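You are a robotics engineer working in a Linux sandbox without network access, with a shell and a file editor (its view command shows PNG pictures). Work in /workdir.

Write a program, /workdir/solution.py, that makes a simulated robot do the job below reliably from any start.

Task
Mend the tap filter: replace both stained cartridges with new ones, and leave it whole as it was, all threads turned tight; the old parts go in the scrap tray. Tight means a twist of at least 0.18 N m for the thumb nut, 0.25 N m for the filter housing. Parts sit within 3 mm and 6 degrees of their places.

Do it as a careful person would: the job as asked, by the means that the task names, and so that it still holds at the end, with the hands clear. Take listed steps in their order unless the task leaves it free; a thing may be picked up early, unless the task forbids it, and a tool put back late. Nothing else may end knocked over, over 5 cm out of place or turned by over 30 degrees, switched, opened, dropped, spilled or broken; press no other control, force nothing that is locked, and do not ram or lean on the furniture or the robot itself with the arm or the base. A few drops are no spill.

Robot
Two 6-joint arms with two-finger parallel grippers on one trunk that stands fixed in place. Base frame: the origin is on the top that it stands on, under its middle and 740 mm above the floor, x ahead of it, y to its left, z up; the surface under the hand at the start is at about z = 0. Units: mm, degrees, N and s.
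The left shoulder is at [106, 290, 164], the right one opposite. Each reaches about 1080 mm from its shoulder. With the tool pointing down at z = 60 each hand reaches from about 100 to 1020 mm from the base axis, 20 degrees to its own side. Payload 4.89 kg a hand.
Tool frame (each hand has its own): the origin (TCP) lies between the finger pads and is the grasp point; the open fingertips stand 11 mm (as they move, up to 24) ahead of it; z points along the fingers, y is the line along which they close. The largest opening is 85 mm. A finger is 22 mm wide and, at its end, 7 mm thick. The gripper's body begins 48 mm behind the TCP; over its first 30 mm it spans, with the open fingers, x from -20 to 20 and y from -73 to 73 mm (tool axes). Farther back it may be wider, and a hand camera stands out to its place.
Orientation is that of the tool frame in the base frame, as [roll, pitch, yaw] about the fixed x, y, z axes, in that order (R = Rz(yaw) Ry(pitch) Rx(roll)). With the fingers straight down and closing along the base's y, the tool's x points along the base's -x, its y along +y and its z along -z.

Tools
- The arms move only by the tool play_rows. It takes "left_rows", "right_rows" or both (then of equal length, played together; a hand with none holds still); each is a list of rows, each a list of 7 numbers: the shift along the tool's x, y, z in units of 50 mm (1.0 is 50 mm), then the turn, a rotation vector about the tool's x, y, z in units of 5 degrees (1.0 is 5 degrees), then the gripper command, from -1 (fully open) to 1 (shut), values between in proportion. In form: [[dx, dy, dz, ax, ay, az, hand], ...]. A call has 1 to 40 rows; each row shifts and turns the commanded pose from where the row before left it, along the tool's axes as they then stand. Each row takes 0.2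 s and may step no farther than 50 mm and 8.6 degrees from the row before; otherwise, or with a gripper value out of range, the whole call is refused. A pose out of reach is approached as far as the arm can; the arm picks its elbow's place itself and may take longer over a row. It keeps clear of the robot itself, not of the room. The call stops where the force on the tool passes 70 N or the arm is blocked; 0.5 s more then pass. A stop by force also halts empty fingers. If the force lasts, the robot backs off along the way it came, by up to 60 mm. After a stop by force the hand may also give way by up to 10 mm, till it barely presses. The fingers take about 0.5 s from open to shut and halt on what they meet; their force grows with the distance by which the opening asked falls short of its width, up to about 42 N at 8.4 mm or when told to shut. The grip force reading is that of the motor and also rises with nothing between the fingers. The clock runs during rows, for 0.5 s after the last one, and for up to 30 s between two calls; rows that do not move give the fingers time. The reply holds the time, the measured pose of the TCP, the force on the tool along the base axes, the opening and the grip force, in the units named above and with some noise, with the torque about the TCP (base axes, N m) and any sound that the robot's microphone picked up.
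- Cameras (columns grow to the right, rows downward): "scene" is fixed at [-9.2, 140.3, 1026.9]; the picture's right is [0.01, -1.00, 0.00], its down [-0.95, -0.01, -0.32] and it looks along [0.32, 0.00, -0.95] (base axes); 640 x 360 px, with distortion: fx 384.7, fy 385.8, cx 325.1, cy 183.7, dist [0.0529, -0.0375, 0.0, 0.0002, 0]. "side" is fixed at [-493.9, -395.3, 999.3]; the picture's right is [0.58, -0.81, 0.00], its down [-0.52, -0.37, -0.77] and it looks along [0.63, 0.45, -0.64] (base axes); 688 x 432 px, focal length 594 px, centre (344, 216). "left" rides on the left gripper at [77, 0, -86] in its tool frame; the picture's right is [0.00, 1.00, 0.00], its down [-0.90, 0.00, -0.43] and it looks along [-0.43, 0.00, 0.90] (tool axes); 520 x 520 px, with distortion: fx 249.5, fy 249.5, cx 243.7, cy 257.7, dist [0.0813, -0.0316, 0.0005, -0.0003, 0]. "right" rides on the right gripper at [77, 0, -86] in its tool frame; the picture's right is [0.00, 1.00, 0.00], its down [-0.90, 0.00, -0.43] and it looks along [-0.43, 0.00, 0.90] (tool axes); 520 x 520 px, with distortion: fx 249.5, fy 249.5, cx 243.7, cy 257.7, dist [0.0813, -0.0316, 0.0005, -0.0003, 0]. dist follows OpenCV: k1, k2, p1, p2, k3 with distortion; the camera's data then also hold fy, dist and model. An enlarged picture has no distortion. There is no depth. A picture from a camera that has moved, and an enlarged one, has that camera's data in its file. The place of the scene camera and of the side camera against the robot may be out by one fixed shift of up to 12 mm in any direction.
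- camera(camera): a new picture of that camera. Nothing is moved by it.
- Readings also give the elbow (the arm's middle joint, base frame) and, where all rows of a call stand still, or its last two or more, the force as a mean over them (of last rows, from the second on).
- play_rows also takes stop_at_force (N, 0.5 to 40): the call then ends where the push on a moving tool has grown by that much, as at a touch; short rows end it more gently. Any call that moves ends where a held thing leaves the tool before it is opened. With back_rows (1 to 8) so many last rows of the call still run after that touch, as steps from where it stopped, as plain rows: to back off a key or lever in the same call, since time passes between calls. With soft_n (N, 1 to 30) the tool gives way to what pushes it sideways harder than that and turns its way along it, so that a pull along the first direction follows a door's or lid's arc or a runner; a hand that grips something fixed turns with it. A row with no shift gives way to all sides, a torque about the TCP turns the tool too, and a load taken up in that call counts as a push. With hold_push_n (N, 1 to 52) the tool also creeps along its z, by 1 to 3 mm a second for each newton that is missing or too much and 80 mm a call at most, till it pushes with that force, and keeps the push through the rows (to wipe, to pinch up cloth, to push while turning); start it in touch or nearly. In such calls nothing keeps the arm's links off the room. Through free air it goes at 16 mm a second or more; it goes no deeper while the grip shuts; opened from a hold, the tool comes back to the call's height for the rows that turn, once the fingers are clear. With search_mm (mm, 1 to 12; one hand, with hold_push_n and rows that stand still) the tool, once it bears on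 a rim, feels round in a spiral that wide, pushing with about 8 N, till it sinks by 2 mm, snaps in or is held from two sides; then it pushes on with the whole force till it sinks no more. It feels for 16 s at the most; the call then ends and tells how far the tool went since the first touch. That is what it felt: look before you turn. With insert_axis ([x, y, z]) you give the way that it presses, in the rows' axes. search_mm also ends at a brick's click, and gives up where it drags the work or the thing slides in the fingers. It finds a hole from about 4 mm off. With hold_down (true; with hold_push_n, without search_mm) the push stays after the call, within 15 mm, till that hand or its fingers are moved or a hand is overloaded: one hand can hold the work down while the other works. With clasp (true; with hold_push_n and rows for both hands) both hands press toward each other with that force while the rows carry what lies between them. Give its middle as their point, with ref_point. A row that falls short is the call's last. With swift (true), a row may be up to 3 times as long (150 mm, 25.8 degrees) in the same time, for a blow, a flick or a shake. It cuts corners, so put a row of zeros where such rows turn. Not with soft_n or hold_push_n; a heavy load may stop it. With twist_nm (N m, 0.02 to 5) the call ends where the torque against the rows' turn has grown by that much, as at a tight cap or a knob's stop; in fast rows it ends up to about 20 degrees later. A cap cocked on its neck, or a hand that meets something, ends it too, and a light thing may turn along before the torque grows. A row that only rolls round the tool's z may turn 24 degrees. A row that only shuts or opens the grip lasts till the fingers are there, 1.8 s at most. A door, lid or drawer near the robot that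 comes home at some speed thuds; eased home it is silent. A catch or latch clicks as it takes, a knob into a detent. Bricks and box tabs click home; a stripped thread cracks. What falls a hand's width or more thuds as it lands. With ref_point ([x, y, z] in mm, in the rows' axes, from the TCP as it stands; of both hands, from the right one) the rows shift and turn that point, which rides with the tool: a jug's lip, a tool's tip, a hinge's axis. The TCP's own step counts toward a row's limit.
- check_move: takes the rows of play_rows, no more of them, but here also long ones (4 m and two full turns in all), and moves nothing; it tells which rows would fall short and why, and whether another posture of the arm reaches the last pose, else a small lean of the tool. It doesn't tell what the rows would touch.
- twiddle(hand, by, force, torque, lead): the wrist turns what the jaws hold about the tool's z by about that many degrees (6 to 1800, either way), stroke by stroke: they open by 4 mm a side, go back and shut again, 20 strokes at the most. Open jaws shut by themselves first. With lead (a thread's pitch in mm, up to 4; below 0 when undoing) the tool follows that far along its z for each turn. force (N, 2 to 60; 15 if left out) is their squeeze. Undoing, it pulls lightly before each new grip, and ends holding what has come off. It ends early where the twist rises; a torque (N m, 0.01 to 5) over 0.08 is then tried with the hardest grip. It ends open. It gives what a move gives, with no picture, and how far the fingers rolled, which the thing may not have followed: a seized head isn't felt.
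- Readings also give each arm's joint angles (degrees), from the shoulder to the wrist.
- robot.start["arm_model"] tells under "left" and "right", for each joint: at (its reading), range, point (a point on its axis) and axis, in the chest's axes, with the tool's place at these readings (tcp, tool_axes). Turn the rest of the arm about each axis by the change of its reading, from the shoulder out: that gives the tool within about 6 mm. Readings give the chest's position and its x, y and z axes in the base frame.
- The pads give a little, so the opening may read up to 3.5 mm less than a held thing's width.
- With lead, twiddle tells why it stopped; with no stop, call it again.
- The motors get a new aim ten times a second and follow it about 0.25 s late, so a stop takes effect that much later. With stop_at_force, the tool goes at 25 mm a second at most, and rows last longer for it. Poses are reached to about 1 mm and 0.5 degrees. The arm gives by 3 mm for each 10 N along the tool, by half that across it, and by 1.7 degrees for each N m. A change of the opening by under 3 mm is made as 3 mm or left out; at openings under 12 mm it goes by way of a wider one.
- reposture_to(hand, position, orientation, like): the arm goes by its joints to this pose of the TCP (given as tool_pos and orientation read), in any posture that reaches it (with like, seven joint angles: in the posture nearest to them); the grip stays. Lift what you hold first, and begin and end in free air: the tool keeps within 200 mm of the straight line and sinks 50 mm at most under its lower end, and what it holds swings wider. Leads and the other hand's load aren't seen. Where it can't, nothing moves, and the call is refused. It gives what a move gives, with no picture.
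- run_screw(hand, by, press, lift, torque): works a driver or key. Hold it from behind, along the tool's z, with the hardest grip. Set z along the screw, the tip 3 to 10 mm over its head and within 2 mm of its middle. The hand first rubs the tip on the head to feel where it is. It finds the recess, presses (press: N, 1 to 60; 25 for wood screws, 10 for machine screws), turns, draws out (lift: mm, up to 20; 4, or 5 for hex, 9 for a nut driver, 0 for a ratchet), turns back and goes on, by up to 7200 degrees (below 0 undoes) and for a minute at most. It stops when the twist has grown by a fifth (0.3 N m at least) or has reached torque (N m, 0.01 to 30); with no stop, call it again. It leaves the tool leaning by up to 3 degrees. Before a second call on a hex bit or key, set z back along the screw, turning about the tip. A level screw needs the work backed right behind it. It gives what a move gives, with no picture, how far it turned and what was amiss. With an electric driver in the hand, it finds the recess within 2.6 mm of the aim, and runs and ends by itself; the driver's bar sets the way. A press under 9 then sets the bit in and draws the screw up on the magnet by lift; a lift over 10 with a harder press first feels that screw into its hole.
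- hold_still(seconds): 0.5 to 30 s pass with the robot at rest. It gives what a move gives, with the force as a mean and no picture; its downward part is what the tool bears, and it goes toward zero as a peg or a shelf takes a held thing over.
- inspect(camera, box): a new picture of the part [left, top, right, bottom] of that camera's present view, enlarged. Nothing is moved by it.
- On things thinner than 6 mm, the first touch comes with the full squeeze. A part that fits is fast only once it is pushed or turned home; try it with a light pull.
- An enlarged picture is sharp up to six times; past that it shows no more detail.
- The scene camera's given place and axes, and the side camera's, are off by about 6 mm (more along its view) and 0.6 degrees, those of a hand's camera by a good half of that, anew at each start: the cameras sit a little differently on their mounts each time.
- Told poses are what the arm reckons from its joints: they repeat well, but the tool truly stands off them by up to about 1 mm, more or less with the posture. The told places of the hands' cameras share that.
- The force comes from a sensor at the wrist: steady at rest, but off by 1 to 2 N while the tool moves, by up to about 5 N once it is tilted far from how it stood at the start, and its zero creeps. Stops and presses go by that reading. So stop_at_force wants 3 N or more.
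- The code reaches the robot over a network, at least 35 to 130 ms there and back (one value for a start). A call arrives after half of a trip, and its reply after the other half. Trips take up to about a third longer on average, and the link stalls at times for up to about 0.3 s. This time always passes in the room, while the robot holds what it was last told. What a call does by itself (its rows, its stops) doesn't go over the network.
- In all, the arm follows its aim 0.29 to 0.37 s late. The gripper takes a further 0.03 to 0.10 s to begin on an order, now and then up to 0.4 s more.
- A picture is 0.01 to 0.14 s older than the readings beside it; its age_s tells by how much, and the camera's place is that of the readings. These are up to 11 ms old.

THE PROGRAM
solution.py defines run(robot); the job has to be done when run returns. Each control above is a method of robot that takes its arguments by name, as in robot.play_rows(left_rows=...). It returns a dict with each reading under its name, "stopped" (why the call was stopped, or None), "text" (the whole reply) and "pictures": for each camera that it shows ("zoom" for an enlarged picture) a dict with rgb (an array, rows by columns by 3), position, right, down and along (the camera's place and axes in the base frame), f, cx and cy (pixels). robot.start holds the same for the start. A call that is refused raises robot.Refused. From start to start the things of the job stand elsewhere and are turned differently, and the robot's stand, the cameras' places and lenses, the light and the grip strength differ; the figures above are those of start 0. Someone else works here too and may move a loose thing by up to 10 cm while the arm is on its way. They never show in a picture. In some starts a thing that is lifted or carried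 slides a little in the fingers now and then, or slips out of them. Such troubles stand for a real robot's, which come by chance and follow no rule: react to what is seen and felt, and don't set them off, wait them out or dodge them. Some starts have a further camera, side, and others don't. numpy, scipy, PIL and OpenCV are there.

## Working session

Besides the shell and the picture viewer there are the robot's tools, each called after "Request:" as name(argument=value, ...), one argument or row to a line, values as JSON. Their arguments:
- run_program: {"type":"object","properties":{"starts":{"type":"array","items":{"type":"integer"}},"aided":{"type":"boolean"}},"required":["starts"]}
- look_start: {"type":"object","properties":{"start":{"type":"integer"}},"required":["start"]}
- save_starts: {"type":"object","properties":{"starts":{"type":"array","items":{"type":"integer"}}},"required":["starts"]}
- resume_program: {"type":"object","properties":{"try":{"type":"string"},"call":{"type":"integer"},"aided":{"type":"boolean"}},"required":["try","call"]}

Start 0 reads:
time: 0.0
left_tool_pos: [513.6, 438.8, 324.3]
left_orientation: [-180.0, 0.0, -180.0]
left_force: [-0.3, -0.1, 0.0]
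left_wrist_torque: [0.02, -0.04, 0.0]
left_grip_width: 85.3
left_finger_force: 0.1
left_joint angles: [-19.6, -7.8, 0.0, 100.6, 92.8, 90.0, -19.6]
left_elbow: [8.0, 394.0, 585.1]
right_tool_pos: [547.2, -124.3, 337.4]
right_orientation: [179.9, 0.0, 179.9]
right_force: [0.0, -0.3, 0.2]
right_wrist_torque: [0.04, -0.01, 0.0]
right_grip_width: 85.3
right_finger_force: 0.1
right_joint angles: [17.7, 8.4, 0.0, 82.3, 90.7, 89.9, 17.7]
right_elbow: [116.9, -394.0, 583.8]
chest position: [-0.3, -0.1, 164.1]
chest axes: [[1.0, -0.0004, 0.0], [0.0004, 1.0, 0.0], [0.0, 0.0, 1.0]]
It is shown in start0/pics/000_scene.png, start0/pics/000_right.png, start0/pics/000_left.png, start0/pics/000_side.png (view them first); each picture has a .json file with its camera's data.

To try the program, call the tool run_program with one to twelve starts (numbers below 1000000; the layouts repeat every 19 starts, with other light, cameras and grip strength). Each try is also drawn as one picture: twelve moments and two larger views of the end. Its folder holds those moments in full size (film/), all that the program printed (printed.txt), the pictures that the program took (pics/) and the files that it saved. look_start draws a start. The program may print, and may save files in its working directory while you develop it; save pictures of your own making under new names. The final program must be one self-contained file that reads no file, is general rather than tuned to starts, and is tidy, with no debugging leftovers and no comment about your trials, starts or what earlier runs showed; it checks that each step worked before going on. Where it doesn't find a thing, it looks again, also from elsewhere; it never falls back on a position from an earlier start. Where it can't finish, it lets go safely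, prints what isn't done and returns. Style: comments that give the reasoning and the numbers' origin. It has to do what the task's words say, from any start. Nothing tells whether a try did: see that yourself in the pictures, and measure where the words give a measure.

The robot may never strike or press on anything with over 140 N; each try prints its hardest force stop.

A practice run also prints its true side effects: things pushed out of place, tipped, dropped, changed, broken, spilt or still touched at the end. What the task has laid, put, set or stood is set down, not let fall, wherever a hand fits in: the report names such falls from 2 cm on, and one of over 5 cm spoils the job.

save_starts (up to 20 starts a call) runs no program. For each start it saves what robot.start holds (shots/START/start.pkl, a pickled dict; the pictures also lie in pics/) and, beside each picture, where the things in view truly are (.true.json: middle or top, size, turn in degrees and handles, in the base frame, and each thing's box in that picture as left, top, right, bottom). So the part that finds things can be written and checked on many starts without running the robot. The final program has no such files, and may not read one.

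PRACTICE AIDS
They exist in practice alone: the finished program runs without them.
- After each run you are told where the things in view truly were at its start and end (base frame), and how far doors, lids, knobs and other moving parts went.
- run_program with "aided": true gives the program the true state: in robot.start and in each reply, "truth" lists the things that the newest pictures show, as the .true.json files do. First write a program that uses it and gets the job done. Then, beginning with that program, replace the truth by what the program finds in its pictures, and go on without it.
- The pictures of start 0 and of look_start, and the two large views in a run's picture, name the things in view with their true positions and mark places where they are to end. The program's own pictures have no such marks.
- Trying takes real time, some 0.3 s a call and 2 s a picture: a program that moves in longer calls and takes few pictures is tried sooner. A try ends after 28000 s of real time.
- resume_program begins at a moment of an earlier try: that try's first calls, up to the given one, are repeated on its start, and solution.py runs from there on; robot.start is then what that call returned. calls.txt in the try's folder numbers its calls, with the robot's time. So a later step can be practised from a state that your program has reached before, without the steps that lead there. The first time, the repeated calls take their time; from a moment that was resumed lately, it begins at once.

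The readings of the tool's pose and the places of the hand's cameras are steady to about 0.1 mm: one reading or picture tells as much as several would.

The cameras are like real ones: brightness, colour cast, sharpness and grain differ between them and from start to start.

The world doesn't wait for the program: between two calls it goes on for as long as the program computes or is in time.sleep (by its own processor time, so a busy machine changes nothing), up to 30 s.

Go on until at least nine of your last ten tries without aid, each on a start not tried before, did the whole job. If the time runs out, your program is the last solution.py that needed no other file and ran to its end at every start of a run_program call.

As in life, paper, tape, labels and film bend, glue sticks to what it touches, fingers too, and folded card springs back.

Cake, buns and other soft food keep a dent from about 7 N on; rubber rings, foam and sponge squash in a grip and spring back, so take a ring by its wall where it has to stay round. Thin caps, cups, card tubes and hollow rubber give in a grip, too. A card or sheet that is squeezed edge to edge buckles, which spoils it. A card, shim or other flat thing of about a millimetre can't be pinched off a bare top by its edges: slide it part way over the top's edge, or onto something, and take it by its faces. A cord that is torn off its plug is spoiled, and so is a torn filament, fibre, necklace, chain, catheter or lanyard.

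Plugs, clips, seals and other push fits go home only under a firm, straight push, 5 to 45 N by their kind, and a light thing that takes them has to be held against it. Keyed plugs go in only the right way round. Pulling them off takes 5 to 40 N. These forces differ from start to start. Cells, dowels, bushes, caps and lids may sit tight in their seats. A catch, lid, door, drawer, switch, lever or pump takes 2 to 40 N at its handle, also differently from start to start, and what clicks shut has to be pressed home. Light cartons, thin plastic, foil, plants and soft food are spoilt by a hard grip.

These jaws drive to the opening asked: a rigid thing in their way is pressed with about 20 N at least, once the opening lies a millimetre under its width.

```bash
cd /workdir; ls -laR . | head -50; for f in start0/pics/*.json; do echo $f; cat $f; echo; done; nproc; python3 -c "import cv2, scipy, numpy; print(cv2.__version__, scipy.__version__, numpy.__version__)"
```

```text
.:
total 16
drwxr-xr-x  4 agent agent 4096 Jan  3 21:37 .
drwxr-xr-x 22 root  root  4096 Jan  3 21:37 ..
drwxr-xr-x  2 agent agent 4096 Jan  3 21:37 pics
drwxr-xr-x  3 agent agent 4096 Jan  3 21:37 start0

./pics:
total 8
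drwxr-xr-x 2 agent agent 4096 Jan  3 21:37 .
drwxr-xr-x 4 agent agent 4096 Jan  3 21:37 ..

./start0:
total 12
drwxr-xr-x 3 agent agent 4096 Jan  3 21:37 .
drwxr-xr-x 4 agent agent 4096 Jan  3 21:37 ..
drwxr-xr-x 2 agent agent 4096 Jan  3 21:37 pics

./start0/pics:
total 1256
drwxr-xr-x 2 agent agent   4096 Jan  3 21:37 .
drwxr-xr-x 3 agent agent   4096 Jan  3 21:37 ..
-rw-r--r-- 1 agent agent    267 Jan  1  1970 000_left.json
-rw-r--r-- 1 agent agent 271086 Jan  1  1970 000_left.png
-rw-r--r-- 1 agent agent    271 Jan  1  1970 000_right.json
-rw-r--r-- 1 agent agent 279253 Jan  1  1970 000_right.png
-rw-r--r-- 1 agent agent    267 Jan  1  1970 000_scene.json
-rw-r--r-- 1 agent agent 273123 Jan  1  1970 000_scene.png
-rw-r--r-- 1 agent agent    197 Jan  1  1970 000_side.json
-rw-r--r-- 1 agent agent 428338 Jan  1  1970 000_side.png
start0/pics/000_left.json
{"position": [436.3, 439.4, 410.3], "right": [0.0014, 1.0, 0.0008], "down": [0.9029, -0.0016, 0.43], "along": [0.43, 0.0001, -0.9029], "f": 249.5, "cx": 243.7, "cy": 257.7, "fy": 249.5, "dist": [0.0813, -0.0316, 0.0005, -0.0003, 0], "model": "radial", "age_s": 0.022}
start0/pics/000_right.json
{"position": [471.3, -124.2, 422.9], "right": [0.0014, 1.0, 0.0015], "down": [0.9035, -0.002, 0.4286], "along": [0.4286, 0.0008, -0.9035], "f": 249.5, "cx": 243.7, "cy": 257.7, "fy": 249.5, "dist": [0.0813, -0.0316, 0.0005, -0.0003, 0], "model": "radial", "age_s": 0.033}
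start0/pics/000_scene.json
{"position": [-9.2, 140.3, 1026.9], "right": [0.0066, -1.0, 0.0], "down": [-0.9463, -0.0062, -0.3231], "along": [0.3231, 0.0021, -0.9464], "f": 384.7, "cx": 325.1, "cy": 183.7, "fy": 385.8, "dist": [0.0529, -0.0375, 0.0, 0.0002, 0], "model": "radial", "age_s": 0.073}
start0/pics/000_side.json
{"position": [-493.9, -395.3, 999.3], "right": [0.5812, -0.8137, 0.0], "down": [-0.5211, -0.3722, -0.7681], "along": [0.6251, 0.4464, -0.6403], "f": 593.5, "cx": 344.0, "cy": 216.0, "age_s": 0.096}
2
4.12.0 1.16.1 2.3.5
```

View /workdir/start0/pics/000_scene.png

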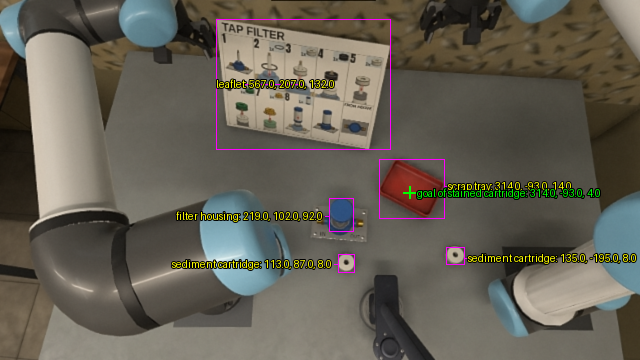

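View /workdir/start0/pics/000_right.png

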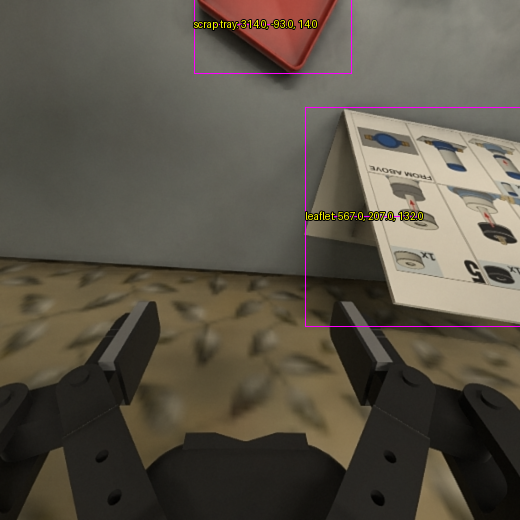

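View /workdir/start0/pics/000_left.png

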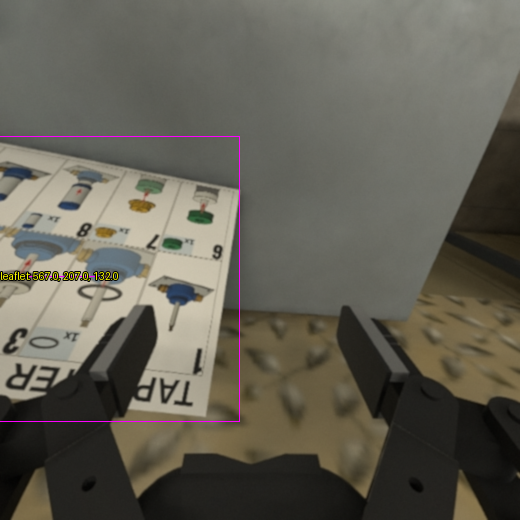

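View /workdir/start0/pics/000_side.png

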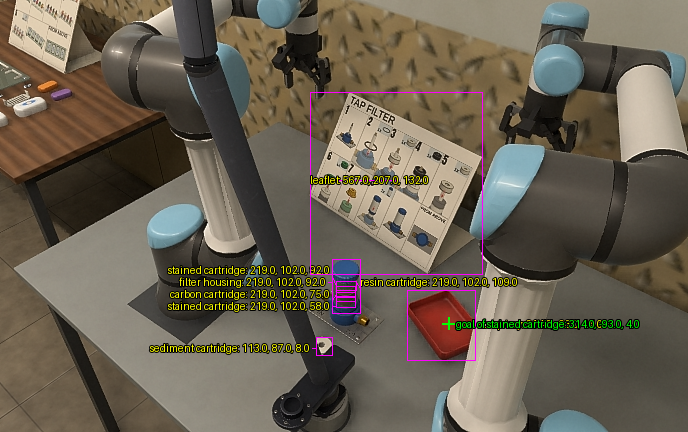

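Request:
save_starts(
  starts=[0,1,2,3,4,5,6,7,8,9,10,11,12,13,14,15,16,17,18,19],
)

```text
shots/0: start.pkl, pics/000_scene.true.json, pics/000_right.true.json, pics/000_left.true.json, pics/000_side.true.json
shots/1: start.pkl, pics/000_scene.true.json, pics/000_right.true.json, pics/000_left.true.json, pics/000_side.true.json
shots/2: start.pkl, pics/000_scene.true.json, pics/000_right.true.json, pics/000_left.true.json, pics/000_side.true.json
shots/3: start.pkl, pics/000_scene.true.json, pics/000_right.true.json, pics/000_left.true.json, pics/000_side.true.json
shots/4: start.pkl, pics/000_scene.true.json, pics/000_right.true.json, pics/000_left.true.json, pics/000_side.true.json
shots/5: start.pkl, pics/000_scene.true.json, pics/000_right.true.json, pics/000_left.true.json, pics/000_side.true.json
shots/6: start.pkl, pics/000_scene.true.json, pics/000_right.true.json, pics/000_left.true.json, pics/000_side.true.json
shots/7: start.pkl, pics/000_scene.true.json, pics/000_right.true.json, pics/000_left.true.json, pics/000_side.true.json
shots/8: start.pkl, pics/000_scene.true.json, pics/000_right.true.json, pics/000_left.true.json, pics/000_side.true.json
shots/9: start.pkl, pics/000_scene.true.json, pics/000_right.true.json, pics/000_left.true.json, pics/000_side.true.json
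shots/10: start.pkl, pics/000_scene.true.json, pics/000_right.true.json, pics/000_left.true.json, pics/000_side.true.json
shots/11: start.pkl, pics/000_scene.true.json, pics/000_right.true.json, pics/000_left.true.json, pics/000_side.true.json
shots/12: start.pkl, pics/000_scene.true.json, pics/000_right.true.json, pics/000_left.true.json, pics/000_side.true.json
shots/13: start.pkl, pics/000_scene.true.json, pics/000_right.true.json, pics/000_left.true.json, pics/000_side.true.json
shots/14: start.pkl, pics/000_scene.true.json, pics/000_right.true.json, pics/000_left.true.json, pics/000_side.true.json
shots/15: start.pkl, pics/000_scene.true.json, pics/000_right.true.json, pics/000_left.true.json, pics/000_side.true.json
shots/16: start.pkl, pics/000_scene.true.json, pics/000_right.true.json, pics/000_left.true.json, pics/000_side.true.json
shots/17: start.pkl, pics/000_scene.true.json, pics/000_right.true.json, pics/000_left.true.json, pics/000_side.true.json
shots/18: start.pkl, pics/000_scene.true.json, pics/000_right.true.json, pics/000_left.true.json, pics/000_side.true.json
shots/19: start.pkl, pics/000_scene.true.json, pics/000_right.true.json, pics/000_left.true.json, pics/000_side.true.json
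```

```bash
cd /workdir; ls shots/0 shots/0/pics; cat shots/0/pics/000_side.true.json; echo; cat shots/0/pics/000_scene.true.json; python3 -c "
import pickle
d=pickle.load(open('shots/0/start.pkl','rb'))
for k,v in d.items():
    if k!='pictures': print(k, v)
print({k:{a:(b if a!='rgb' else b.shape) for a,b in v.items()} for k,v in d['pictures'].items()})
"
```

```text
shots/0:
pics
start.pkl

shots/0/pics:
000_left.json
000_left.png
000_left.true.json
000_right.json
000_right.png
000_right.true.json
000_scene.json
000_scene.png
000_scene.true.json
000_side.json
000_side.png
000_side.true.json
{"time_s": 0.0, "things": [{"name": "sediment cartridge", "centre": [113.0, 87.0, 8.0], "size": [42.0, 42.0, 17.0], "yaw": 104.0, "tilt": 0, "foot_top_z": [0.0, 17.0], "box": [316, 337, 332, 355]}, {"name": "carbon cartridge", "centre": [219.0, 102.0, 75.0], "size": [42.0, 42.0, 17.0], "yaw": -94.0, "tilt": 0, "foot_top_z": [67.0, 84.0], "box": [336, 292, 355, 301]}, {"name": "sediment cartridge", "centre": [135.0, -195.0, 8.0], "size": [42.0, 42.0, 17.0], "yaw": 90.0, "tilt": 0, "foot_top_z": [0.0, 17.0]}, {"name": "resin cartridge", "centre": [219.0, 102.0, 109.0], "size": [42.0, 42.0, 17.0], "yaw": -94.0, "tilt": 0, "foot_top_z": [101.0, 118.0], "box": [336, 281, 356, 290]}, {"name": "filter housing", "centre": [219.0, 102.0, 92.0], "size": [57.0, 57.0, 104.0], "yaw": -94.0, "tilt": 0, "foot_top_z": [40.0, 144.0], "box": [332, 259, 360, 313]}, {"name": "stained cartridge", "centre": [219.0, 102.0, 58.0], "size": [42.0, 42.0, 17.0], "yaw": -94.0, "tilt": 0, "foot_top_z": [50.0, 67.0], "box": [336, 297, 355, 307]}, {"name": "stained cartridge", "centre": [219.0, 102.0, 92.0], "size": [42.0, 42.0, 17.0], "yaw": -94.0, "tilt": 0, "foot_top_z": [84.0, 101.0], "box": [336, 284, 356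, 296]}, {"name": "scrap", "top": [314.0, -93.0, 4.0], "size": [144.0, 104.0], "yaw": 61.0}, {"name": "leaflet", "centre": [567.0, 207.0, 132.0], "size": [420.0, 193.0, 265.0], "yaw": -100.0, "tilt": 0, "foot_top_z": [0.0, 265.0], "box": [310, 92, 482, 274]}, {"name": "scrap tray", "centre": [314.0, -93.0, 14.0], "size": [150.0, 110.0, 28.0], "yaw": 61.0, "tilt": 0, "foot_top_z": [0.0, 28.0], "box": [407, 290, 475, 360]}]}
{"time_s": 0.0, "things": [{"name": "sediment cartridge", "centre": [113.0, 87.0, 8.0], "size": [42.0, 42.0, 17.0], "yaw": 104.0, "tilt": 0, "foot_top_z": [0.0, 17.0], "box": [338, 254, 354, 272]}, {"name": "carbon cartridge", "centre": [219.0, 102.0, 75.0], "size": [42.0, 42.0, 17.0], "yaw": -94.0, "tilt": 0, "foot_top_z": [67.0, 84.0]}, {"name": "sediment cartridge", "centre": [135.0, -195.0, 8.0], "size": [42.0, 42.0, 17.0], "yaw": 90.0, "tilt": 0, "foot_top_z": [0.0, 17.0], "box": [446, 247, 464, 264]}, {"name": "resin cartridge", "centre": [219.0, 102.0, 109.0], "size": [42.0, 42.0, 17.0], "yaw": -94.0, "tilt": 0, "foot_top_z": [101.0, 118.0]}, {"name": "filter housing", "centre": [219.0, 102.0, 92.0], "size": [57.0, 57.0, 104.0], "yaw": -94.0, "tilt": 0, "foot_top_z": [40.0, 144.0], "box": [329, 198, 353, 231]}, {"name": "stained cartridge", "centre": [219.0, 102.0, 58.0], "size": [42.0, 42.0, 17.0], "yaw": -94.0, "tilt": 0, "foot_top_z": [50.0, 67.0]}, {"name": "stained cartridge", "centre": [219.0, 102.0, 92.0], "size": [42.0, 42.0, 17.0], "yaw": -94.0, "tilt": 0, "foot_top_z": [84.0, 101.0]}, {"name": "scrap", "top": [314.0, -93.0, 4.0], "size": [144.0, 104.0], "yaw": 61.0}, {"name": "leaflet", "centre": [567.0, 207.0, 132.0], "size": [420.0, 193.0, 265.0], "yaw": -100.0, "tilt": 0, "foot_top_z": [0.0, 265.0], "box": [216, 19, 390, 149]}, {"name":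 "scrap tray", "centre": [314.0, -93.0, 14.0], "size": [150.0, 110.0, 28.0], "yaw": 61.0, "tilt": 0, "foot_top_z": [0.0, 28.0], "box": [379, 159, 444, 218]}]}stopped None
text time: 0.0
left_tool_pos: [513.6, 438.8, 324.3]
left_orientation: [-180.0, 0.0, -180.0]
left_force: [-0.3, -0.1, 0.0]
left_wrist_torque: [0.02, -0.04, 0.0]
left_grip_width: 85.3
left_finger_force: 0.1
left_joint angles: [-19.6, -7.8, 0.0, 100.6, 92.8, 90.0, -19.6]
left_elbow: [8.0, 394.0, 585.1]
right_tool_pos: [547.2, -124.3, 337.4]
right_orientation: [179.9, 0.0, 179.9]
right_force: [0.0, -0.3, 0.2]
right_wrist_torque: [0.04, -0.01, 0.0]
right_grip_width: 85.3
right_finger_force: 0.1
right_joint angles: [17.7, 8.4, 0.0, 82.3, 90.7, 89.9, 17.7]
right_elbow: [116.9, -394.0, 583.8]
chest position: [-0.3, -0.1, 164.1]
chest axes: [[1.0, -0.0004, 0.0], [0.0004, 1.0, 0.0], [0.0, 0.0, 1.0]]
time 0.0
left_tool_pos [513.6, 438.8, 324.3]
left_orientation [-180.0, 0.0, -180.0]
left_force [-0.3, -0.1, 0.0]
left_wrist_torque [0.02, -0.04, 0.0]
left_grip_width 85.3
left_finger_force 0.1
left_joint angles [-19.6, -7.8, 0.0, 100.6, 92.8, 90.0, -19.6]
left_elbow [8.0, 394.0, 585.1]
right_tool_pos [547.2, -124.3, 337.4]
right_orientation [179.9, 0.0, 179.9]
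right_force [0.0, -0.3, 0.2]
right_wrist_torque [0.04, -0.01, 0.0]
right_grip_width 85.3
right_finger_force 0.1
right_joint angles [17.7, 8.4, 0.0, 82.3, 90.7, 89.9, 17.7]
right_elbow [116.9, -394.0, 583.8]
chest position [-0.3, -0.1, 164.1]
chest axes [[1.0, -0.0004, 0.0], [0.0004, 1.0, 0.0], [0.0, 0.0, 1.0]]
arm_model {'left': {'at': [-19.58, -7.82, 0.01, 100.55, 92.78, 89.99, -19.61], 'range': [[-170.0, 170.0], [-95.0, 112.0], [0.0, 0.0], [2.0, 164.0], [-66.0, 273.0], [-170.0, 170.0], [-175.0, 175.0]], 'point': [[60.0, 420.0, 0.0], [106.2, 290.0, 0.0], [106.2, 290.0, 0.0], [7.9, 394.0, 421.1], [376.8, 525.3, 402.4], [419.4, 405.6, 402.4], [513.6, 439.1, 302.5]], 'axis': [[0.0, 0.0, -1.0], [-0.3351, 0.9422, 0.0], [0.0, 0.0, 0.0], [-0.3351, 0.9422, 0.0], [0.3351, -0.9422, 0.0], [0.9422, 0.3351, 0.0008], [-0.0008, -0.0002, 1.0]], 'slides': [False, False, False, False, False, False, False], 'tcp': [513.8, 439.2, 160.4], 'tool_axes': [[-1.0, 0.0004, -0.0008], [0.0004, 1.0, 0.0002], [0.0008, 0.0002, -1.0]]}, 'right': {'at': [17.66, 8.43, 0.0, 82.27, 90.7, 89.94, 17.69], 'range': [[-170.0, 170.0], [-95.0, 112.0], [0.0, 0.0], [2.0, 164.0], [-66.0, 273.0], [-170.0, 170.0], [-175.0, 175.0]], 'point': [[60.0, -420.0, 0.0], [18.1, -288.5, 0.0], [18.1, -288.5, 0.0], [117.3, -394.4, 420.4], [490.8, -275.5, 415.6], [452.2, -154.5, 415.6], [547.5, -124.1, 315.6]], 'axis': [[0.0, 0.0, 1.0], [-0.3033, 0.9529, 0.0], [0.0, 0.0, 0.0], [-0.3033, 0.9529, 0.0], [0.3033, -0.9529, 0.0], [-0.9529, -0.3033, 0.0002], [-0.0005, 0.001, -1.0]], 'slides': [False, False, False, False, False, False, False], 'tcp': [547.4, -123.9, 173.5], 'tool_axes': [[-1.0, 0.0005, 0.0005], [0.0005, 1.0, 0.001], [-0.0005, 0.001, -1.0]]}}
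{'scene': {'position': array([  -9.2,  140.3, 1026.9]), 'right': array([ 0.0066, -1.    ,  0.    ]), 'down': array([-0.9463, -0.0062, -0.3231]), 'along': array([ 0.3231,  0.0021, -0.9464]), 'f': 384.7, 'cx': 325.1, 'cy': 183.7, 'fy': 385.8, 'dist': array([ 0.0529, -0.0375,  0.    ,  0.0002,  0.    ]), 'model': 'radial', 'age_s': 0.073, 'rgb': (360, 640, 3)}, 'right': {'position': array([ 471.3, -124.2,  422.9]), 'right': array([0.0014, 1.    , 0.0015]), 'down': array([ 0.9035, -0.002 ,  0.4286]), 'along': array([ 4.286e-01,  8.000e-04, -9.035e-01]), 'f': 249.5, 'cx': 243.7, 'cy': 257.7, 'fy': 249.5, 'dist': array([ 0.0813, -0.0316,  0.0005, -0.0003,  0.    ]), 'model': 'radial', 'age_s': 0.033, 'rgb': (520, 520, 3)}, 'left': {'position': array([436.3, 439.4, 410.3]), 'right': array([1.4e-03, 1.0e+00, 8.0e-04]), 'down': array([ 0.9029, -0.0016,  0.43  ]), 'along': array([ 4.300e-01,  1.000e-04, -9.029e-01]), 'f': 249.5, 'cx': 243.7, 'cy': 257.7, 'fy': 249.5, 'dist': array([ 0.0813, -0.0316,  0.0005, -0.0003,  0.    ]), 'model': 'radial', 'age_s': 0.022, 'rgb': (520, 520, 3)}, 'side': {'position': array([-493.9, -395.3,  999.3]), 'right': array([ 0.5812, -0.8137,  0.    ]), 'down': array([-0.5211, -0.3722, -0.7681]), 'along': array([ 0.6251,  0.4464, -0.6403]), 'f': 593.5, 'cx': 344.0, 'cy': 216.0, 'age_s': 0.096, 'rgb': (432, 688, 3)}}
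```

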